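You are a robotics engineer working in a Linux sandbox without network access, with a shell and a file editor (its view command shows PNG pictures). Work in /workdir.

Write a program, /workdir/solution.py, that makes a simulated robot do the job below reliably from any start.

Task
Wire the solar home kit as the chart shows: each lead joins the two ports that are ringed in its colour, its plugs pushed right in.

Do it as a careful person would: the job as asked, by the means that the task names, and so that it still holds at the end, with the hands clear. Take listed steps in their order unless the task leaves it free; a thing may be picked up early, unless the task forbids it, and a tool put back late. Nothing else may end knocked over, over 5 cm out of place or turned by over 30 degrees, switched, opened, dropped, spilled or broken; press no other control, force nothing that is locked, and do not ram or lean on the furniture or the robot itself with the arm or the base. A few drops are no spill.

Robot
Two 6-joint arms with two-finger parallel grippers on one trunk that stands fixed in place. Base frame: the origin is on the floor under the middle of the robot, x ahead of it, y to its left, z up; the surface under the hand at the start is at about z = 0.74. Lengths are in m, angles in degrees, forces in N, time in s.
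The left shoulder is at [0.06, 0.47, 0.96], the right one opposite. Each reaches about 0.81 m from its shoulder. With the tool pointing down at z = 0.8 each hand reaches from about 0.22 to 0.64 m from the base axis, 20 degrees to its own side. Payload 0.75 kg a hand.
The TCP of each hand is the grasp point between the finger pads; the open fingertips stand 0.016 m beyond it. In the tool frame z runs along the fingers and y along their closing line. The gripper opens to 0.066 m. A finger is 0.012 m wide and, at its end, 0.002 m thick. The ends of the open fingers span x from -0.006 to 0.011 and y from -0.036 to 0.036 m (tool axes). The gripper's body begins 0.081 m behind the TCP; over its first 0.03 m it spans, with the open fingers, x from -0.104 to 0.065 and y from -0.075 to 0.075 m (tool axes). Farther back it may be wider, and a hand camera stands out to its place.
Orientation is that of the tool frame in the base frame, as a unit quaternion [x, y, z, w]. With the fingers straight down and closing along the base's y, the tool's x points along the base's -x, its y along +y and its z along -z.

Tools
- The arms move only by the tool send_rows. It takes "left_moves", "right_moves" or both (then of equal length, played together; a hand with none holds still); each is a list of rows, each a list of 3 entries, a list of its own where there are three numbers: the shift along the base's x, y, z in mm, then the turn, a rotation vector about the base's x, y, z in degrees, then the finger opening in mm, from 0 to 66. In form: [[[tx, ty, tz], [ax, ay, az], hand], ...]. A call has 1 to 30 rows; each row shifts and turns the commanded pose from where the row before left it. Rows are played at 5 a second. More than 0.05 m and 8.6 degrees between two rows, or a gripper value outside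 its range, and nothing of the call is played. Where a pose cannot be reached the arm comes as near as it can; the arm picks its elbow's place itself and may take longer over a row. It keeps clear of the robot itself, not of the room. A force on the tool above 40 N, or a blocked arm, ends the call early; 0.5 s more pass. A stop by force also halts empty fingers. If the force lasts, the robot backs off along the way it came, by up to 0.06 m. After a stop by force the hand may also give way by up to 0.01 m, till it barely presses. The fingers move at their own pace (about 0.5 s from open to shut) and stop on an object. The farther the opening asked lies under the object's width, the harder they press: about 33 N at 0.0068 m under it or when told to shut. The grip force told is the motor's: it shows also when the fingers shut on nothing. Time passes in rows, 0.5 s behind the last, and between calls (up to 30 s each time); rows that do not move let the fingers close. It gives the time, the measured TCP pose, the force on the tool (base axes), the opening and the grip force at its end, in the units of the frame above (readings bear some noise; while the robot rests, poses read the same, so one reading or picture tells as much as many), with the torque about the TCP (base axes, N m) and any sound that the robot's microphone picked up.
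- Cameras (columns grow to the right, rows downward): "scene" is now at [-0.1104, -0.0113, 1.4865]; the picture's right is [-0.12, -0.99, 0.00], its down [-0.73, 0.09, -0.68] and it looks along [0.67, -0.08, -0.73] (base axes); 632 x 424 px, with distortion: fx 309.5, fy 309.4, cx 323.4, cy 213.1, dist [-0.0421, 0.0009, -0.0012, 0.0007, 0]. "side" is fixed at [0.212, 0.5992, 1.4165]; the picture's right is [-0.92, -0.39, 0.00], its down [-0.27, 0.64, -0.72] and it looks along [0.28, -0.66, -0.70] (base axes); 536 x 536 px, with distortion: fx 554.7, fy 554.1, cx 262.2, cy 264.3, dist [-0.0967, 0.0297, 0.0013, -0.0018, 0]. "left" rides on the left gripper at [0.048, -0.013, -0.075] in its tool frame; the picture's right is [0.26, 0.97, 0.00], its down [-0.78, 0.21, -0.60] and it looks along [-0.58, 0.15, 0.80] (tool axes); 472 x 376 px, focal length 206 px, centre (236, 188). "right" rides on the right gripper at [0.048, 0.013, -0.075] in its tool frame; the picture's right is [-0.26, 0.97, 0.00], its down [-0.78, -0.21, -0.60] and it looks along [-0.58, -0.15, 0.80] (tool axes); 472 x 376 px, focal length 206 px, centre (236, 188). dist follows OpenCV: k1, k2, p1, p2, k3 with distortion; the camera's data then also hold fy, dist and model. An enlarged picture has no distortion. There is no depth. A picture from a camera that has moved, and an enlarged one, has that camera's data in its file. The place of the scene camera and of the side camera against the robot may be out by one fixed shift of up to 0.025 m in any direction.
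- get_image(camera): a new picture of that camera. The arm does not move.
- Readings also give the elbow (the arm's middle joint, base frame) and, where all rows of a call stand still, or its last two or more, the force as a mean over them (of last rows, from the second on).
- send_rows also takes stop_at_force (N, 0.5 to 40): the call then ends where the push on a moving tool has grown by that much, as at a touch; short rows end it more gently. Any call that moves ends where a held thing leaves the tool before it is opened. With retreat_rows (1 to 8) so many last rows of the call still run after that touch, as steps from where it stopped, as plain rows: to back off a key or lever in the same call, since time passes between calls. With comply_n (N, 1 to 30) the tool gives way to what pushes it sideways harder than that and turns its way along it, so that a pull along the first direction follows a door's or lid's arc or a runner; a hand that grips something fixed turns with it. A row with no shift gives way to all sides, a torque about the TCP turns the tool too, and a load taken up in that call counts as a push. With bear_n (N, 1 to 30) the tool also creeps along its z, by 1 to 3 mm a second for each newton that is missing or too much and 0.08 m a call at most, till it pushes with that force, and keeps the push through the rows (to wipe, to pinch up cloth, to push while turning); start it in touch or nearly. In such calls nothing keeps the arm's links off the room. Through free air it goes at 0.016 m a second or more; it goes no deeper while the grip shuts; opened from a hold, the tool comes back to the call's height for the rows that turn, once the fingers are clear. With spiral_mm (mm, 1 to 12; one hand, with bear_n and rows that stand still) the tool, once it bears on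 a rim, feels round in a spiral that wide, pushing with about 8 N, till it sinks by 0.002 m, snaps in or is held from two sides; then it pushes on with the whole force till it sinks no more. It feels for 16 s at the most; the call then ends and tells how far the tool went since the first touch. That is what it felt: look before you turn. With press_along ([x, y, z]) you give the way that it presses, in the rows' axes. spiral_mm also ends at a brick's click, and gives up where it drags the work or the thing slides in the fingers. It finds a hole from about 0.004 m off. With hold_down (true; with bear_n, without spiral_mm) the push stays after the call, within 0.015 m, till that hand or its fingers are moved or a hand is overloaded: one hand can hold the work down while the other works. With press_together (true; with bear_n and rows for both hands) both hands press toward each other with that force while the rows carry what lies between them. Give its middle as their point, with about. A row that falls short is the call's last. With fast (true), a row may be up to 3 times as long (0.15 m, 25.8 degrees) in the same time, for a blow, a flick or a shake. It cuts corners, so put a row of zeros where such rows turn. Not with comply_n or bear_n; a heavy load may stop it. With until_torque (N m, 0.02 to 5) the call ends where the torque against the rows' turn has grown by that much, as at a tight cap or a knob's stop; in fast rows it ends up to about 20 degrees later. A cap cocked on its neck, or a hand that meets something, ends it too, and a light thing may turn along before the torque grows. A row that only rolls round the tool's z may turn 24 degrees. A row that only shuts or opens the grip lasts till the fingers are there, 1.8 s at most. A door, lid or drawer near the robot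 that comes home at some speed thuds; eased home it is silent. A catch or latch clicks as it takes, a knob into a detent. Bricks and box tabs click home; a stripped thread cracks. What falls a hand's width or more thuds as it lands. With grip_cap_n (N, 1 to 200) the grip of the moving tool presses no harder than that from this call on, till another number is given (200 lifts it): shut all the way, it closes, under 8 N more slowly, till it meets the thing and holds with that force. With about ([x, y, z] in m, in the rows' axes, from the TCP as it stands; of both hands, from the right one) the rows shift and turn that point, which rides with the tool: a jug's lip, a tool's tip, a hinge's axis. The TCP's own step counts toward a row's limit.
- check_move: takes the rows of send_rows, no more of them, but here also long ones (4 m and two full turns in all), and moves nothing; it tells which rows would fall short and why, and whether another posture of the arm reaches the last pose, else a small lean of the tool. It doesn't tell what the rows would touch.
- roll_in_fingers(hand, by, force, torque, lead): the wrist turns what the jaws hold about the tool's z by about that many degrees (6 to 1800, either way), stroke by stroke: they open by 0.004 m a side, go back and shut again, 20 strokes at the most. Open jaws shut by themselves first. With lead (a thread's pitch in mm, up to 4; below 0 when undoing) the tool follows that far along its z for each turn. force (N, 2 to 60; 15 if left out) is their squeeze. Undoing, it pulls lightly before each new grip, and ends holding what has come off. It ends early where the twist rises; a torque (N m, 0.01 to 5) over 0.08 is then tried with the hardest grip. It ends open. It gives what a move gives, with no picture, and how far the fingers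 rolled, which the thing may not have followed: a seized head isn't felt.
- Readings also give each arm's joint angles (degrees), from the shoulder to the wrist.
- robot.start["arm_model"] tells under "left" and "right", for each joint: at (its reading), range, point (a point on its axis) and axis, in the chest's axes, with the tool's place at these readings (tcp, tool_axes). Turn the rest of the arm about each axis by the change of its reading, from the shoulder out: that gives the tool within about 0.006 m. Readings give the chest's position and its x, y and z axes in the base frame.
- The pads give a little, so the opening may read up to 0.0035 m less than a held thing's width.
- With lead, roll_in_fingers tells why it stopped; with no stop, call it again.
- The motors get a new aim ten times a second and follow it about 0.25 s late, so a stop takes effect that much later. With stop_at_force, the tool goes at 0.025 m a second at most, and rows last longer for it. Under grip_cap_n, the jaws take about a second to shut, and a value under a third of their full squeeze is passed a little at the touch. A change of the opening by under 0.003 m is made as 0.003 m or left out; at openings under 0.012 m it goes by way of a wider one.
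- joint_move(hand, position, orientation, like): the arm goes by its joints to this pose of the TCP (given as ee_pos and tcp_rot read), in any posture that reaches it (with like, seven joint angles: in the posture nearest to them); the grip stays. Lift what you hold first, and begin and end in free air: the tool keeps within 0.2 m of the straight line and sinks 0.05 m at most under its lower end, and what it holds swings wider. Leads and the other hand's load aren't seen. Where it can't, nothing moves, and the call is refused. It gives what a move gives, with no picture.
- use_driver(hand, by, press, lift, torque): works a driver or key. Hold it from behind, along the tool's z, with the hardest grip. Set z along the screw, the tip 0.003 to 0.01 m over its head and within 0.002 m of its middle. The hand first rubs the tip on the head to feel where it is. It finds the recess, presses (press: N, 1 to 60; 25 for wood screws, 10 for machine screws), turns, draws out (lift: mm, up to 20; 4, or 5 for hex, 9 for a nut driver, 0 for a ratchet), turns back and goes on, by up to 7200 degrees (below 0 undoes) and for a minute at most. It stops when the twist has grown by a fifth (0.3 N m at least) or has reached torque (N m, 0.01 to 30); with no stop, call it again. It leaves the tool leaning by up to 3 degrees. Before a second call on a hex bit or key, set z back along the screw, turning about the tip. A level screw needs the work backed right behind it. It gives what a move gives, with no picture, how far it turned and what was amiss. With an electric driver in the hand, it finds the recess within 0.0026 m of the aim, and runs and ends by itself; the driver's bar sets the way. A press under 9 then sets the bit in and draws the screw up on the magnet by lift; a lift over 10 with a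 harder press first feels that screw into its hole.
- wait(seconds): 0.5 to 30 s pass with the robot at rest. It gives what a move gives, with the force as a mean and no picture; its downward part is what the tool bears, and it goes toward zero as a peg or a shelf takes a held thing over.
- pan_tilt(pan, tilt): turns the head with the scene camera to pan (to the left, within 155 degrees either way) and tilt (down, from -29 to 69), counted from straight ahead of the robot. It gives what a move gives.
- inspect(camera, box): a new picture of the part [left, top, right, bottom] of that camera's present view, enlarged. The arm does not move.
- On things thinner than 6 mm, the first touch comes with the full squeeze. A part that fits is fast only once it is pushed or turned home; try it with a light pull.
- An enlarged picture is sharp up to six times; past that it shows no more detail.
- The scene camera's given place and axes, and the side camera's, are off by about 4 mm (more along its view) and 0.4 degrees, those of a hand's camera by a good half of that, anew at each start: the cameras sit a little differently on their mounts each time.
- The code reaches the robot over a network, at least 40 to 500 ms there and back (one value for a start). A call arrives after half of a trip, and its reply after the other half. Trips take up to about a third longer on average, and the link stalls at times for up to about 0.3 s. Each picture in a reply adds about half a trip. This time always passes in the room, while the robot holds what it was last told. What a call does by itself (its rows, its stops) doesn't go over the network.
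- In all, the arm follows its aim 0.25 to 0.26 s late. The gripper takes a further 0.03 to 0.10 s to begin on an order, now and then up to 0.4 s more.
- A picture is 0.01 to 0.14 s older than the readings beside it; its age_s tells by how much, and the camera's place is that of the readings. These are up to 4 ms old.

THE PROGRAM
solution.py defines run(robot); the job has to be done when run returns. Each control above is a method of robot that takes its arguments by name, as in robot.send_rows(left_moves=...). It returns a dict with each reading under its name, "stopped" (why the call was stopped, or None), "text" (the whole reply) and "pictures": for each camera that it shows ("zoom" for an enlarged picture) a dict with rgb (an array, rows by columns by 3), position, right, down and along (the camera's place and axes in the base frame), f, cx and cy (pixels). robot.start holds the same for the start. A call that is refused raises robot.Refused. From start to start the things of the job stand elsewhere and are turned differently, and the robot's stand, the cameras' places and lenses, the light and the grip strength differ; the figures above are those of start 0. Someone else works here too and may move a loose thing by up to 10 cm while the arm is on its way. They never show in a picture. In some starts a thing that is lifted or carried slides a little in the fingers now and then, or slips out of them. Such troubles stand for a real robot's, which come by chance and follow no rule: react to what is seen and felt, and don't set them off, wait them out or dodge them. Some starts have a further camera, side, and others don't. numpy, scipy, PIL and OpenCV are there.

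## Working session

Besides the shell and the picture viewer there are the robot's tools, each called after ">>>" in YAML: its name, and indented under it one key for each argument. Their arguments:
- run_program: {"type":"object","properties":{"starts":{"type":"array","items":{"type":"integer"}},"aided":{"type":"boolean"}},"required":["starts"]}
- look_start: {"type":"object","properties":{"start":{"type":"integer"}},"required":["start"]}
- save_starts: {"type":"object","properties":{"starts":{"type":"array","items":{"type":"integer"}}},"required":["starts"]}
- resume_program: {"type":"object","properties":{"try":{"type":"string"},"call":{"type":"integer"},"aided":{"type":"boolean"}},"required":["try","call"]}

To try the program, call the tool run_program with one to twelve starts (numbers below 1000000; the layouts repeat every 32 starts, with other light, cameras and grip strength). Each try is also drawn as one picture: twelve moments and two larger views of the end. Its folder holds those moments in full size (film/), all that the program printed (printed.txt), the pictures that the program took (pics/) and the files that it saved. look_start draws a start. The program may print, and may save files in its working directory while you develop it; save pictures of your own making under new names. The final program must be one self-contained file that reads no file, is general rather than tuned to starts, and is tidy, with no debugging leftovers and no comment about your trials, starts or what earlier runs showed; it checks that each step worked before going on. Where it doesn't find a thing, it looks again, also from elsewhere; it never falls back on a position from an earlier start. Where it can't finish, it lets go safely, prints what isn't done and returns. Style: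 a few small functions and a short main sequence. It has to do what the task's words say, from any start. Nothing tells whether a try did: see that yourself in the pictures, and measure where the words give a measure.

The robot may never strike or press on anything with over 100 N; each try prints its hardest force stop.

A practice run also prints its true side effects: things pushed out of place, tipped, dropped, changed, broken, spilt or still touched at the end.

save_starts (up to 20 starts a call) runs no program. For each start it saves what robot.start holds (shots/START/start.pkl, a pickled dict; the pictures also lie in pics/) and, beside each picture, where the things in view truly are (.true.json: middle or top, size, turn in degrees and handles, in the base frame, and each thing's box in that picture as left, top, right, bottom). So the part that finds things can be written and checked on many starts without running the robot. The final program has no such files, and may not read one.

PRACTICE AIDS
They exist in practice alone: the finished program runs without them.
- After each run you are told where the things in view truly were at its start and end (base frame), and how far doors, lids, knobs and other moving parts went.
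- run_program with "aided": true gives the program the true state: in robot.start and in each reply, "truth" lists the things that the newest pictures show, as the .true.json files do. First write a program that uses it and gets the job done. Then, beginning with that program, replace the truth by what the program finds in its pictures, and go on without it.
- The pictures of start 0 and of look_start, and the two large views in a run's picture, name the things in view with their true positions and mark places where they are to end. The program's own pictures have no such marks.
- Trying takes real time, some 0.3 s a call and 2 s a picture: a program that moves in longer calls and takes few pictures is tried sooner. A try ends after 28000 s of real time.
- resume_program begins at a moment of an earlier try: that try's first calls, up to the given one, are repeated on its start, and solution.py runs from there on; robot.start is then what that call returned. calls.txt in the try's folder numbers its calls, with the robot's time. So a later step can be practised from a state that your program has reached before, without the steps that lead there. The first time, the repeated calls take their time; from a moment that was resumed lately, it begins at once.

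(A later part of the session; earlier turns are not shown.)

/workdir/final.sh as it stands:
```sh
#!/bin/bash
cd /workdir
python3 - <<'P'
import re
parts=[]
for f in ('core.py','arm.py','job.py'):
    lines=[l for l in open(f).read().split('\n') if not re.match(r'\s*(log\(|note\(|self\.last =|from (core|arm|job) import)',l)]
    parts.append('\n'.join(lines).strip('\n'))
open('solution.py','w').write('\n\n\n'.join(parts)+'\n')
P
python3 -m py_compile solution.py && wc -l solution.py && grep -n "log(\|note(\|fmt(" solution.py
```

```bash
cd /workdir && cat core.py
```

```text
from collections import namedtuple
from itertools import islice, product

import cv2
import numpy as np
from numpy.linalg import inv, norm
from scipy.ndimage import map_coordinates
from scipy.optimize import least_squares
from scipy.spatial.transform import Rotation

MM = 0.001
COLOURS = ("yellow", "red", "blue", "green", "white")
TABLE = 0.74
PORT_Z = TABLE + 32 * MM
LYING_Z = TABLE + 6 * MM
PITCH = 33 * MM
RING = (10 * MM, 13.1 * MM)
BODY, PIN, HEIGHT, CORNER = 28 * MM, 10 * MM, 12 * MM, 3 * MM
RELIEF = (4.2 * MM, 2.7 * MM)
TONGUE = np.array([21, 5.5, 2.25]) * MM
ROUND = np.linspace(0, 2 * np.pi, 40, endpoint=False) + 0.05
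CELLS = np.moveaxis(np.mgrid[150:700, -600:600, 0:1], 0, -1)[:, :, 0] * MM
# Lines across the way of the cord behind a plug, in the plug's frame.
TAIL = MM * np.array([[(-back, share * (back - 24), 0) for share in np.linspace(-0.7, 0.7, 15)]
                      for back in range(28, 48, 2)])
WIDTH = {colour: (16 if colour == "white" else 13) * MM for colour in COLOURS}


# ---------------------------------------------------------------- geometry

def frame(pos=(0, 0, 0), yaw=0, pitch=0, roll=0):
    pose = np.eye(4)
    pose[:3, :3] = Rotation.from_euler("ZYX", [yaw, pitch, roll], degrees=True).as_matrix()
    pose[:3, 3] = pos
    return pose


NOSE = frame((BODY / 2 + PIN, 0, 0))


def screw(motion):
    pose = np.eye(4)
    pose[:3, :3] = cv2.Rodrigues(np.array(motion[3:], float))[0]
    pose[:3, 3] = motion[:3]
    return pose


def unscrew(pose):
    return np.r_[pose[:3, 3], Rotation.from_matrix(pose[:3, :3]).as_rotvec()]


def gap(pose, goal):
    """Shift and turn (base axes) that lead from pose to goal."""
    return np.r_[goal[:3, 3] - pose[:3, 3], Rotation.from_matrix(goal[:3, :3] @ pose[:3, :3].T).as_rotvec()]


def apply(pose, points):
    return points @ pose[:3, :3].T + pose[:3, 3]


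def unit(vectors):
    return vectors / norm(vectors, axis=-1, keepdims=True)


def heading(pose):
    return np.degrees(np.arctan2(pose[1, 0], pose[0, 0]))


def level(pose):
    return frame(pose[:3, 3], heading(pose))


def distance(pose, other):
    return norm(pose[:3, 3] - other[:3, 3])


def raised(pose, height):
    return frame((0, 0, height)) @ pose


# ---------------------------------------------------------------- outlines
# An outline is a list of (colour, points, normals) in the thing's own frame, as seen from an eye.

def edge(eye, start, end, outward, count):
    points = np.linspace(start, end, count)
    normals = unit(np.cross(np.subtract(end, start), points - eye))
    return points, normals * np.sign(normals @ outward)[:, None]


def joined(colour, edges):
    return colour, np.concatenate([e[0] for e in edges]), np.concatenate([e[1] for e in edges])


def plug_outline(colour, on_side=False):
    """The rounded body, less what its strain relief hides, and the strain relief."""
    core = np.array([BODY, HEIGHT, WIDTH[colour]] if on_side else [BODY, WIDTH[colour], HEIGHT]) / 2 - CORNER

    def outline(eye):
        edges = []
        for i, j, k in ((0, 1, 2), (1, 2, 0), (2, 0, 1)):
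            for a, b in ((1, 1), (1, -1), (-1, 1), (-1, -1)):
                if (eye[j] * a > core[j]) != (eye[k] * b > core[k]):
                    side = np.eye(3)[j] * a + np.eye(3)[k] * b
                    half = np.eye(3)[i] * core[i]
                    points, normals = edge(eye, side * core - half, side * core + half, side, 24 if i == 0 else 12)
                    edges.append((points + CORNER * normals, normals))
        first = unit(np.cross([1, 0, 0], eye))
        normals = np.c_[np.cos(ROUND), np.sin(ROUND)] @ [first, np.cross(unit(eye), first)]
        rays = unit(np.sign(normals) * core - eye)
        normals = unit(normals - rays * (rays * normals).sum(1, keepdims=True))
        edges.append((np.sign(normals) * core + CORNER * normals, normals))
        _, points, normals = joined(colour, edges)
        hidden = (normals[:, 0] < -0.4) & (abs(points @ first) < RELIEF[0] + 0.5 * MM)
        edges = [(points[~hidden], normals[~hidden])]
        for side in (first, -first):
            start, end = [[-BODY / 2 - back * MM, 0, 0] + side * np.interp(back, (0, 10), RELIEF) for back in (5, 9)]
            edges.append(edge(eye, start, end, side, 6))
        if colour == "white" and eye[0] < 0 and not on_side:
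            edges.append(edge(eye, TONGUE * [1, -1, 1], TONGUE, [1, 0, 0], 12))
        return [joined(colour, edges)]
    return outline


def ring_outline(places):
    """Rings in the plane x = 0; places maps each colour to its y."""
    radial = np.c_[0 * ROUND, np.cos(ROUND), np.sin(ROUND)]

    def outline(eye):
        parts = []
        for colour, y in places.items():
            edges = []
            for radius, sign in zip(RING, (-1, 1)):
                points = radial * radius + [0, y, 0]
                normals = unit(np.cross(np.cross([1, 0, 0], radial), points - eye))
                edges.append((points, normals * sign * np.sign((normals * radial).sum(1))[:, None]))
            parts.append(joined("flat " + colour, edges))
        return parts
    return outline


def finger_outline(opening):
    def outline(eye):
        edges = []
        for s in (-1, 1):
            rear, front = np.array([[4.85 * MM, s * opening / 2, 0], [-4.85 * MM, s * opening / 2, 0]])
            outer = rear + [0, s * 1.8 * MM, 0]
            edges += [edge(eye, rear, front, [0, -s, 0], 20),
                      edge(eye, outer, outer + np.array([1.9, s * 4.7, -10]) * MM, [1, 0, 0], 20),
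                      edge(eye, front, front + np.array([-2, 0, -10]) * MM, [0, -s, 0], 20)]
        return [joined("black", edges)]
    return outline


BOX_PLACES = {colour: (2 - k) * PITCH for k, colour in enumerate(COLOURS)}


# ---------------------------------------------------------------- pictures

def camera_pose(picture):
    pose = frame(picture["position"])
    pose[:3, :3] = Rotation.from_matrix(np.c_[picture["right"], picture["down"], picture["along"]]).as_matrix()
    return pose


def likeness(rgb, paint):
    """A map that steps up by about one from the background to that paint. Shade counts only for "flat" paints."""
    colour, flat = paint.split()[-1], paint.startswith("flat")
    r, g, b = cv2.GaussianBlur(rgb.astype(np.float32), (0, 0), 0.8).transpose(2, 0, 1)
    top = np.maximum(np.maximum(r, g), b)
    if colour == "white":
        least = np.minimum(np.minimum(r, g), b)
        warmth = np.log((r + 20) / (b + 20)) + np.clip((least - 190) / 150, 0, 0.2)
        return least / 120 if flat else 0.9 * np.log(least + 20) + 3 * np.minimum(warmth - np.median(warmth), 0.1)
    if colour == "black":
        return -np.log(top + 20)
    excess = {"red": lambda: (r - g - 2 * np.maximum(0, g - b)) / 0.55,
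              "blue": lambda: (b - (np.maximum(r, g) + r) / 2) / 0.45,
              "green": lambda: (g - np.maximum(r, b)) / 0.4,
              "yellow": lambda: (np.minimum(r, g) - b - 3 * np.maximum(0, 0.78 * r - g)) / 0.55}[colour]()
    return np.maximum(excess / (120 if flat else top + 40), 0)


class View:
    """An undistorted picture with the pose of its camera."""

    def __init__(self, picture, pose):
        self.rgb, self.f, self.pose = picture["rgb"], picture["f"], pose
        self.centre = np.array([picture["cx"], picture["cy"]]) - 0.5
        self.maps = {}

    def project(self, points):
        seen = apply(inv(self.pose), points)
        return seen[..., :2] / seen[..., 2:] * self.f + self.centre

    def sample(self, colour, points):
        if colour not in self.maps:
            self.maps[colour] = likeness(self.rgb, colour)
        pixels = self.project(points)
        return map_coordinates(self.maps[colour], [pixels[..., 1], pixels[..., 0]], order=1, cval=np.nan)

    def eye(self, pose):
        return apply(inv(pose), self.pose[:3, 3])

    def contrast(self, colour, points, offsets):
        return np.nan_to_num(self.sample(colour, points - offsets) - self.sample(colour, points + offsets))

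    def search(self, outline, poses, shifts, blur=1.5 * MM):
        """Of all poses with all shifts (base axes), the one whose outline shows best, and its score."""
        best = (-np.inf, None)
        for pose in poses:
            steps = [self.contrast(colour, apply(pose, points[::2]) + shifts[:, None],
                                   normals[::2] @ pose[:3, :3].T * blur)
                     for colour, points, normals in outline(self.eye(pose))]
            scores = np.clip(np.concatenate(steps, 1) / 0.4, -1, 1).mean(1)
            if scores.max() > best[0]:
                best = (scores.max(), frame(shifts[scores.argmax()]) @ pose)
        return best[1], best[0]

    def across(self, pose, reach, step):
        """A grid of shifts at right angles to the line of sight."""
        ray = unit(pose[:3, 3] - self.pose[:3, 3])
        first = unit(np.cross(ray, self.pose[:3, 0]))
        return grid(reach, step)[:, :2] @ np.array([first, np.cross(ray, first)])

    def edges(self, part, pose, reach, pixel):
        """How far the picture's edges lie from the outline's points along their normals; NaN where none is."""
        colour, points, normals = part
        steps = np.arange(-reach - pixel, reach + 1.01 * pixel, pixel / 2)
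        normals = (normals @ pose[:3, :3].T)[:, None]
        drop = self.contrast(colour, apply(pose, points)[:, None] + normals * steps[:, None],
                             normals * max(1.2 * pixel, 0.25 * MM))
        before, middle, after = drop[:, :-2], drop[:, 1:-1], drop[:, 2:]
        peaks = (middle >= before) & (middle > after) & (middle > 0.1)
        merit = peaks * np.sqrt(abs(middle)) * (1 - 0.5 * (steps[1:-1] / steps[-1]) ** 2)
        at = np.arange(len(points)), merit.argmax(1)
        fine = pixel / 4 * (after - before)[at] / np.maximum((2 * middle - before - after)[at], 1e-6)
        return np.where(peaks[at], steps[1:-1][at[1]] + fine, np.nan)

    def fit(self, outline, pose, sigma, reaches=(2, 1.5, 1, 0.7, 0.5), prior=None):
        """Draws the outline onto the picture's edges. Gives the pose and the share of the outline that is seen.

        sigma tells how far the pose may lie from the prior: three shifts in mm, three turns in degrees, own axes.
        """
        prior, swell = pose if prior is None else prior, 0
        pixel = norm(self.eye(pose)) / self.f
        firmness = np.diag(np.r_[np.multiply(sigma[:3], MM), np.radians(sigma[3:]), pixel / 4] ** -2)
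        for reach in np.multiply(reaches, MM):
            parts = [(colour, points + swell * normals, normals) for colour, points, normals in outline(self.eye(pose))]
            offsets = np.concatenate([self.edges(part, pose, reach, pixel) for part in parts])
            found = np.isfinite(offsets)
            slopes = np.concatenate([np.c_[n, np.cross(p, n), np.ones(len(p))] for _, p, n in parts])[found]
            pull, motion = firmness @ np.r_[unscrew(inv(pose) @ prior), -swell], np.zeros(7)
            for width in np.array([1, 0.7, 0.5, 0.35, 0.25]) * reach + pixel / 4:
                misses = offsets[found] - slopes @ motion
                weighted = slopes.T / ((1 + (misses / width) ** 2) * (0.3 * MM + pixel / 2)) ** 2
                motion = np.linalg.solve(weighted @ slopes + firmness, weighted @ offsets[found] + pull)
            self.last = (pose, parts, offsets, found, abs(misses) < 0.25 * MM + pixel / 2, swell)
            pose, swell = pose @ screw(motion[:6]), swell + motion[6]
        return pose, np.sum(abs(misses) < 0.25 * MM + pixel / 2) / len(offsets)


def grid(reach, step):
    ticks = np.arange(-round(reach / step), round(reach / step) + 1) * step
    return np.array([(x, y, 0) for x in ticks for y in ticks])


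def stitch(tiles):
    """One picture from enlarged pictures of the same camera."""
    f = tiles[0]["f"]
    corners = np.array([(np.array([[0, 0], t["rgb"].shape[1::-1]]) - [t["cx"], t["cy"]]) * f / t["f"] for t in tiles])
    low, high = corners[:, 0].min(0), corners[:, 1].max(0)
    size = tuple((high - low).astype(int))
    rgb = np.zeros((size[1], size[0], 3), np.uint8)
    for tile, corner in zip(tiles, corners):
        scale = f / tile["f"]
        warp = np.c_[np.eye(2) * scale, corner[0] - low + (scale - 1) / 2]
        cv2.warpAffine(tile["rgb"], warp, size, rgb, borderMode=cv2.BORDER_TRANSPARENT)
    return dict(tiles[0], rgb=rgb, cx=-low[0], cy=-low[1])


def plan_view(view, colour, z):
    """The colour's map on a level plane, one cell to a millimetre, and the cells' places."""
    places = CELLS + [0, 0, z]
    values = view.sample(colour, places).astype(np.float32)
    return np.nan_to_num(values - np.nanmedian(values)), places


def read_plan(values, points):
    return map_coordinates(values, np.moveaxis((points - CELLS[0, 0])[..., :2] / MM, -1, 0), order=0)


def standing_out(values):
    """How far the values rise over those round them."""
    levels = np.clip(100 + 100 * values, 0, 255).astype(np.uint8)
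    return cv2.subtract(levels, cv2.medianBlur(levels, 51)).astype(np.float32) / 100


def find_cord(view, colour, allowed):
    """The cells of the plan where that colour shows, less specks."""
    values, places = plan_view(view, colour, LYING_Z)
    cells = (standing_out(values) > 0.33) & allowed(places)
    _, pieces, sizes, _ = cv2.connectedComponentsWithStats(np.uint8(cells), connectivity=4)
    return cells & (sizes[pieces, cv2.CC_STAT_AREA] > 130)


def summits(values, places, floor, count):
    tops = (values == cv2.dilate(values, np.ones((21, 21)))) & (values > floor)
    return places[tops][np.argsort(-values[tops])[:count]]


def disc(size):
    return cv2.getStructuringElement(cv2.MORPH_ELLIPSE, (size, size))


def find_rings(view, colour):
    values, places = plan_view(view, "flat " + colour, PORT_Z)
    hollows = cv2.GaussianBlur(cv2.morphologyEx(values, cv2.MORPH_BLACKHAT, disc(23)), (0, 0), 4)
    outline, rings = ring_outline({colour: 0}), []
    for place in summits(hollows, places, 0.15, 25):
        pose, score = view.search(outline, [frame(place, yaw) for yaw in range(-60, 61, 15)], grid(4 * MM, MM))
        if score > 0.35:
            pose, seen = view.fit(outline, pose, (5, 5, 0.01, 0.01, 0.01, 15))
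            if seen > 0.65 and all(distance(pose, other) > 0.02 for _, other in rings):
                rings.append((seen + score, pose))
    return [pose for _, pose in sorted(rings, key=lambda ring: -ring[0])[:2]]


def find_plugs(view, colour, allowed):
    """Poses in which plugs of that colour may lie on the table, each with its merit."""
    values, places = plan_view(view, colour, LYING_Z)
    values = standing_out(values)
    blobs = cv2.morphologyEx(values, cv2.MORPH_OPEN, disc(7))
    outline, plugs = plug_outline(colour), []
    for place in summits(cv2.GaussianBlur(blobs, (0, 0), 5) * allowed(places), places, 0.12, 12):
        found, score = view.search(outline, [frame(place, yaw) for yaw in range(0, 360, 10)], grid(6 * MM, 1.5 * MM))
        for turn in (0, 180) if score > 0.4 else ():
            pose, seen = view.fit(outline, found @ frame(yaw=turn), (5, 5, 0.01, 3, 3, 10))
            paint = np.median(read_plan(values, apply(pose, grid(4 * MM, MM) * [2.5, 1, 1])))
            if seen > 0.4 and paint > 0.35:
                cord = np.minimum(read_plan(values, apply(pose, TAIL)).max(1) / paint, 1).mean()
                plugs.append((seen + score + cord, pose))
    return plugs


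def find_inserted(view, colour, port):
    """The pose of the plug that sticks in that port, or None."""
    homes = [port @ frame((-BODY / 2, 0, 0), roll=roll) for roll in range(-30, 31, 15)]
    pose, score = view.search(plug_outline(colour), homes, np.arange(-10, 2)[:, None] * MM * port[:3, 0])
    return view.fit(plug_outline(colour), pose, (5, 1, 0.01, 10, 1, 2))[0] if score > 0.45 else None
```

```bash
cd /workdir && cat arm.py; diff v7/job.py v8/job.py
```

```text
from core import *


# ---------------------------------------------------------------- arms

JOINTS = [0, 1, 3, 4, 5, 6]
LOWEST = np.array([-168, -98, 22, -168, 14, -168])
HIGHEST = np.array([168, 66, 170, 168, 118, 168])
PLAY = np.array([0.11, 0.85, 0.3, 0.12, 0.12, 0.1])
STIFFNESS = np.array([70, 260, 350, 58, 122, 16])
MOST_LAG = 4.5
# An aim that lies more than 0.08 m from the tool is given up by the robot.
STRETCH = 0.074
BENT = np.array([50, 30, 70, 0, 80, 0])
TIP = frame((1 * MM, 0, 16 * MM))
CUBE = np.array(list(product(range(-12, 13), repeat=3)))


class Trouble(Exception):
    """A step has not worked."""


def pointing(tilt):
    """The fingers' orientation when they point down and, by tilt, along x."""
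    return frame(pitch=180 - tilt)


class Hand:
    """One arm. Its poses are those of the point between the fingertips, in the scene camera's world."""

    def __init__(self, robot, side):
        model, chest = robot.start["arm_model"][side], np.array(robot.start["chest position"])
        self.robot, self.side, self.reply = robot, side, robot.start
        self.outward = 1 if side == "left" else -1
        self.zero = np.array(model["at"])[JOINTS]
        self.pivots, self.axes = np.array(model["point"])[JOINTS] + chest, unit(np.array(model["axis"])[JOINTS])
        self.home = frame(model["tcp"] + chest)
        self.home[:3, :3] = Rotation.from_matrix(np.transpose(model["tool_axes"])).as_matrix()
        self.errors, self.lag, self.drift = np.zeros(9), np.zeros(6), np.zeros(6)
        self.aim, self.opening = self.joints, 66
        self.lens = robot.start["pictures"][side]
        self.mount = inv(self.tip(self.joints)) @ camera_pose(self.lens)

    def read(self, name):
        return self.reply[f"{self.side}_{name}"]

    @property
    def joints(self):
        return np.array(self.read("joint angles"))[JOINTS]

    @property
    def pose(self):
        return self.tip(self.joints)

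    def chain(self, joints):
        """The tool's pose by the arm's model, with the pivots and axes of the joints."""
        pose, pivots, axes = np.eye(4), [], []
        for pivot, axis, angle in zip(self.pivots, self.axes, np.radians(joints - self.zero)):
            pivots.append(apply(pose, pivot))
            axes.append(pose[:3, :3] @ axis)
            turn = screw(np.r_[0, 0, 0, axis * angle])
            turn[:3, 3] = pivot - apply(turn, pivot)
            pose = pose @ turn
        return pose @ self.home, np.array(pivots), np.array(axes)

    def tip(self, joints):
        pose = self.chain(joints + self.errors[:6])[0] @ TIP
        pose[:3, 3] += self.errors[6:] * MM
        return pose

    def solve(self, goal, joints=BENT):
        """The joint angles that reach the goal within their limits, or None."""
        tool = frame(-self.errors[6:] * MM) @ goal @ inv(TIP)
        joints = joints + self.errors[:6]
        for _ in range(40):
            pose, pivots, axes = self.chain(joints)
            miss = gap(pose, tool)
            if abs(miss).max() < 1e-5:
                joints = joints - self.errors[:6]
                if joints[4] < 0:
                    joints = joints * [1, 1, 1, 1, -1, 1] + [0, 0, 0, 180, -2 * self.errors[4], 180]
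                joints = (joints + 180) % 360 - 180
                return joints if ((LOWEST < joints) & (joints < HIGHEST)).all() else None
            slopes = np.c_[np.cross(axes, pose[:3, 3] - pivots), axes]
            step = np.degrees(np.linalg.solve(slopes @ slopes.T + 1e-6 * np.eye(6), slopes @ miss))
            joints = joints + step * min(1, 30 / abs(step).max())
        return None

    def reaches(self, goal):
        return self.solve(goal) is not None

    def nearest(self, goal):
        """The joint angles that reach the goal or, at the joints' limits, miss it by 5 mm or 15 degrees at most."""
        if self.reaches(goal):
            return self.solve(goal)
        allowed = np.repeat([5 * MM, np.radians(15)], 3)
        fit = least_squares(lambda joints: gap(self.tip(joints), goal) / allowed,
                            np.clip(self.joints, LOWEST + 1, HIGHEST - 1), bounds=(LOWEST, HIGHEST))
        log("NB nearest", fmt(fit.fun * allowed))
        if norm(fit.fun) > 1:
            raise Trouble(f"the {self.side} hand does not reach its goal")
        return fit.x

    def route(self, goal, stride):
        """Joint angles along a straight line to the goal, the turn being shared out evenly over the joints."""
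        start, end = self.joints, self.nearest(goal)
        line = self.pose[:3, 3], goal[:3, 3]
        count = int(max(norm(line[1] - line[0]) / stride, norm(end - start) / 8)) + 1
        for share in np.arange(1, count + 1) / count:
            even = start + share * (end - start)
            pose = self.tip(even)
            pose[:3, 3] = line[0] + share * (line[1] - line[0])
            straight = self.solve(pose, even)
            yield straight if straight is not None and abs(straight - even).max() < 40 else even

    def send(self, aims, **options):
        rows = []
        for aim in aims:
            step = gap(self.chain(self.aim)[0], self.chain(aim)[0])
            parts = int(max(norm(step[:3]) / 0.045, np.degrees(norm(step[3:])) / 8)) + 1
            rows += [[list(step[:3] / MM / parts), list(np.degrees(step[3:]) / parts), self.opening]] * parts
            self.aim = aim
        for first in range(0, len(rows), 30):
            self.reply = self.robot.send_rows(**{f"{self.side}_moves": rows[first:first + 30]}, **options)
            if self.reply["stopped"]:
                log("STOP", self.reply["stopped"])
                self.aim = self.joints
                return False
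        return True

    def move(self, goal, stride=0.03):
        """Goes to the goal, leading each joint by its lag and by its friction in the way that it turns."""
        aims, before = [], self.joints
        for joints in self.route(goal, stride):
            self.drift = np.where(abs(joints - before) > 0.04, np.sign(joints - before), self.drift)
            aims.append(joints + self.lag + self.drift * PLAY)
            before = joints
        self.follow(aims + aims[-1:])
        self.lag = self.aim - self.joints - self.drift * PLAY
        log("    lag", self.side[0], self.lag)

    def follow(self, aims, **options):
        """Sends the aims and makes sure that the arm has gone with them."""
        if not self.send(aims, **options) or abs(self.aim - self.joints).max() > MOST_LAG:
            log("NB lag", self.aim - self.joints, self.read("contact_force"))
            reason = self.reply["stopped"] or f"something holds the {self.side} hand back"
            self.relax(self.lag)
            raise Trouble(reason)

    def slopes(self, point):
        """The shift and turn at that point for one degree of each joint."""
        _, pivots, axes = self.chain(self.joints + self.errors[:6])
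        return np.radians(np.c_[np.cross(axes, point - self.errors[6:] * MM - pivots), axes])

    def nudge(self, point, shift):
        """Shifts that point a little, allowing for friction. The aim keeps its turn: small turns come out coarse."""
        before, slopes, best = self.joints, self.slopes(point), shift
        for size in (1.5 * MM, 0.15 * MM):
            orders = best + size * CUBE
            pulls = self.aim + orders @ inv(slopes)[:3] - self.lag - before
            turns = pulls - np.clip(pulls, -PLAY, PLAY)
            k = np.argmin(norm(turns @ slopes[:, :3] - shift, axis=1) + 0.04 * norm(orders - shift, axis=1))
            best = orders[k]
        self.follow([self.aim + best @ inv(slopes)[:3]] * 2)
        self.drift = np.sign(np.where(abs(self.joints - before) > 0.15, self.joints - before, turns[k]))
        self.lag = np.where(self.drift, self.aim - self.joints - self.drift * PLAY, self.lag)
        log("    nudge want", shift * 1e3, "cmd", best * 1e3, "miss", ((self.joints - before) @ slopes[:, :3] - shift) * 1e3, "dq", np.round(turns[k], 1), self.joints - before)

    def press(self, aim, point, force):
        """Leads the soft joints so far beyond the aim that the hand pushes with that force at that point.

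        Where that would be too far, the force is slanted toward the way in which the arm is stiff.
        """
        give = np.degrees(np.degrees(self.slopes(point)[:, :3])) / STIFFNESS[:, None]
        for slant in sorted(np.arange(-0.6, 0.61, 0.03), key=abs):
            led = aim + give @ (force + np.cross([0, 0, slant], force))
            if distance(self.chain(led)[0], self.chain(self.joints)[0]) < STRETCH:
                log("    slant", round(slant, 2))
                return self.send([led] * 2)
        return False

    def relax(self, lag):
        """Stops pressing by going back to a lag of the free arm. The aim is given outright, not as a step."""
        aim, self.lag, self.drift = self.joints + lag, lag, np.zeros(6)
        tool = self.chain(aim)[0]
        try:
            self.reply = self.robot.joint_move(hand=self.side, position=list(tool[:3, 3]), like=self.read("joint angles"),
                                               orientation=list(Rotation.from_matrix(tool[:3, :3]).as_quat()))
            self.aim = self.joints if self.reply["stopped"] else aim
            log("    relaxed", self.read("contact_force"), self.aim - self.joints, self.reply["stopped"])
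        except self.robot.Refused:
            log("NB refused")
            self.send([aim] * 2)

    def grip(self, opening, force=200):
        """Moves the fingers, with that force at most. Gives the opening that they come to."""
        self.opening = opening
        self.follow([self.aim] * 3, grip_cap_n=force)
        return self.read("opening")

    def look(self, point, radius):
        """An enlarged view of all that lies within radius of the point."""
        camera = self.pose @ self.mount
        return View(enlarge(self.robot, self.side, self.lens, apply(inv(camera), point), radius), camera)


def enlarge(robot, camera, lens, point, radius):
    """An enlarged picture round a point that is given in the camera's own axes."""
    size = np.array(lens["rgb"].shape[1::-1])
    half = size / 2 * np.clip(2 * radius * lens["f"] / point[2] / size[1], 1 / 6, 1)
    middle = np.clip(point[:2] / point[2] * lens["f"] + [lens["cx"], lens["cy"]], half, size - half)
    box = [round(edge) for edge in np.r_[middle - half, middle + half]]
    return robot.inspect(camera=camera, box=box)["pictures"]["zoom"]


def find_fingers(hand):
    """Measures where the camera sits against the fingertips."""
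    tip, outline = hand.pose, finger_outline(hand.read("opening"))
    view = hand.look(tip[:3, 3], 0.032)
    found = view.search(outline, [tip], view.across(tip, 9 * MM, 0.7 * MM), MM)[0]
    found, seen = view.fit(outline, found, (3, 3, 3, 0.3, 0.3, 0.3), prior=tip)
    note(view, "fingers", seen=seen, at=unscrew(inv(tip) @ found))
    return seen, inv(found) @ view.pose


def sight_box(hand, box):
    """The pose of the hand's camera, as the power box's rings tell it, or None."""
    view, outline = hand.look(box[:3, 3], 0.11), ring_outline(BOX_PLACES)
    found = view.search(ring_outline({"blue": 0}), [box], view.across(box, 0.06, 2 * MM))[0]
    ray = unit(found[:3, 3] - view.pose[:3, 3])
    rolled = [found @ screw(np.r_[0, 0, 0, ray @ found[:3, :3] * roll]) for roll in np.radians(np.arange(-9, 10, 1.5))]
    found = view.search(outline, rolled, np.arange(-0.04, 0.04, 4 * MM)[:, None] * ray)[0]
    found, seen = view.fit(outline, found, (30, 30, 30, 10, 10, 10), (3, 3, 2, 2, 1.5, 1, 0.7))
    note(view, "box", seen=seen, at=gap(box, found))
    return box @ inv(found) @ view.pose if seen > 0.55 else None


def calibrate(hand, box):
    """Finds the camera's mount and the errors of the joints' readings from views of the power box."""
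    sightings, mounts = [], []

    def misses(errors):
        hand.errors = errors
        gaps = np.array([gap(hand.tip(joints), camera @ inv(hand.mount)) for joints, camera in sightings])
        return np.r_[np.ravel(gaps * np.repeat([1 / MM, 170], 3)), errors * np.repeat([0.5, 0.1, 0.5], [6, 2, 1])]

    hand.opening = 44
    for yaw, tilt, lean in ((15, 35, 10), (40, 40, 0), (-30, 45, 10), (10, 20, 20), (-10, 55, 15), (0, 30, -15),
                            (50, 20, 15), (25, 50, 25), (60, 45, -10)):
        bearing = frame((-0.02, 0, 0), -yaw * hand.outward, 0, lean * hand.outward)
        goal = box @ bearing @ pointing(tilt) @ frame((0, 0, -0.12))
        if len(sightings) < 5 and hand.reaches(goal):
            hand.move(goal)
            mounts += [find_fingers(hand)]
            hand.mount = max(mounts, key=lambda mount: mount[0])[1]
            camera = sight_box(hand, box)
            if camera is not None:
                sightings.append((hand.joints, camera))
                hand.errors = least_squares(misses, hand.errors, loss="soft_l1", f_scale=2).x
    log("errors", hand.errors, abs(misses(hand.errors)[:-9]).max())
    if len(sightings) < 3:
        raise Trouble(f"the {hand.side} hand's camera does not see the power box")
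44c44
<         self.robot, self.hands, self.history, self.failures = robot, [], [], []
---
>         self.robot, self.hands, self.history, self.failures, self.set_aside = robot, [], [], [], []
60c60
<         self.seated, self.pinned, self.clearance = set(), set(COLOURS), None
---
>         self.seated, self.pinned = set(), set(COLOURS)
82,84c82
<         plugged = np.any([cords[colour] & bool(self.anchors(colour)) for colour in COLOURS], 0)
<         self.clearance = cv2.distanceTransform(np.uint8(~plugged), cv2.DIST_L2, 3) * MM
<         laid = set(self.history[-1:]) - self.pinned
---
>         laid, touching = set(self.history[-1:]) - self.pinned, self.clearance() < 6 * MM
86c84
<                        if not self.anchors(colour) and np.sum(self.clearance[cords[colour]] < 6 * MM) > 8}
---
>                        if not self.anchors(colour) and np.sum(touching & cords[colour]) > 8}
88a87,98
>     def clearance(self, also=None):
>         """How far each cell of the plan is from the plugged cords and from the cord of that colour."""
>         cords = np.any([self.cords[colour] & bool(self.anchors(colour) or colour == also) for colour in COLOURS], 0)
>         return cv2.distanceTransform(np.uint8(~cords), cv2.DIST_L2, 3) * MM
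> 
>     def in_the_way(self, colour):
>         """The loose leads that lie across that lead, or against a plug of it that could not be taken."""
>         crossings = breaks(self.cords[colour])
>         crowded = [apply(plug, ELBOW_ROOM) for plug in self.loose[colour] if self.failed_at(plug)]
>         return [other for other, cord in self.cords.items() if other != colour and not self.anchors(other)
>                 and np.sum(cord & crossings) + sum(read_plan(cord, points).sum() for points in crowded) > 15]
> 
142c152,153
< # A job takes a plug to its port or, for a stage, to a spot on the table. Without a port it pulls the lead free.
---
> # A job takes a plug to its port or, for a stage, to a spot on the table.
> # Without a port it pulls the lead free, or aside for the sake of another lead.
144,145c155,156
< Job = namedtuple("Job", "cost colour plug hand tilt lean key staged end_lean spot behind",
<                  defaults=(None, True, 0, None, 0))
---
> Job = namedtuple("Job", "cost colour plug hand tilt lean key staged end_lean spot behind sake",
>                  defaults=(None, True, 0, None, 0, None))
242a254,261
> def pulls_for(kit, colour):
>     """Ways to pull a loose lead away; best to the left, where there is room."""
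>     for plug in kit.loose[colour]:
>         for take in ways_to_take(kit, colour, plug):
>             rightward = plug[1, 3] < other_end(kit, take)[1]
>             yield take._replace(cost=take.cost + 20 * rightward + 8 * (take.hand.side == "right"))
> 
> 
245a265,267
>     for other in kit.in_the_way(colour) if kit.undone([colour]) else ():
>         yield from (pull._replace(cost=pull.cost - 8 + 8 * kit.set_aside.count(other), sake=colour)
>                     for pull in pulls_for(kit, other))
247,249c269
<         for take in takes:
<             rightward = take.plug[1, 3] < other_end(kit, take)[1]
<             yield take._replace(cost=take.cost + 20 * rightward + 8 * (take.hand.side == "right"))
---
>         yield from pulls_for(kit, colour)
283,284c303,304
<     """Spots to pull the plug to so that its lead comes out from under the plugged cords, with their costs."""
<     end = other_end(kit, job)
---
>     """Spots to pull the plug to so that its lead comes clear of the cords that it hinders, with their costs."""
>     end, clearance = other_end(kit, job), kit.clearance(job.sake)
288c308
<             nearness = np.maximum(0, 0.05 - read_plan(kit.clearance, apply(spot, TRAIL))).sum()
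---
>             nearness = np.maximum(0, 0.05 - read_plan(clearance, apply(spot, TRAIL))).sum()
334c354
<         return (0 if begun else depth + 0.2 * (kit.devices[colour][1, 3] > kit.box[1, 3])) + 0.2 * setbacks
---
>         return (0 if begun else depth + 0.5 * (kit.devices[colour][1, 3] > kit.box[1, 3])) + 0.2 * setbacks
611,612c631,633
<     log("JOB", job.colour, job.hand.side, job.tilt, job.lean, "tug" if job.behind else "pull" if job.key is None else "%s %d %d" % ("spot" if job.staged else "port", (inv(kit.box) @ kit.ports[job.key])[1, 3] * 1e3, job.end_lean), "c%.1f" % job.cost)
<     kit.history.append(job.colour)
---
>     log("JOB", job.colour, job.hand.side, job.tilt, job.lean, "tug" if job.behind else "aside" if job.sake else "pull" if job.key is None else "%s %d %d" % ("spot" if job.staged else "port", (inv(kit.box) @ kit.ports[job.key])[1, 3] * 1e3, job.end_lean), "c%.1f" % job.cost)
>     kit.history.append(job.sake or job.colour)
>     kit.set_aside += [job.colour] if job.sake else []
```

```bash
cd /workdir && ./final.sh; python3 lint.py
```

```text
1208 solution.py
172:        warmth = np.log((r + 20) / (b + 20)) + np.clip((least - 190) / 150, 0, 0.2)
173:        return least / 120 if flat else 0.9 * np.log(least + 20) + 3 * np.minimum(warmth - np.median(warmth), 0.1)
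175:        return -np.log(top + 20)
unused top ['run']
long plug_outline 27
undefined []
long lines []
```

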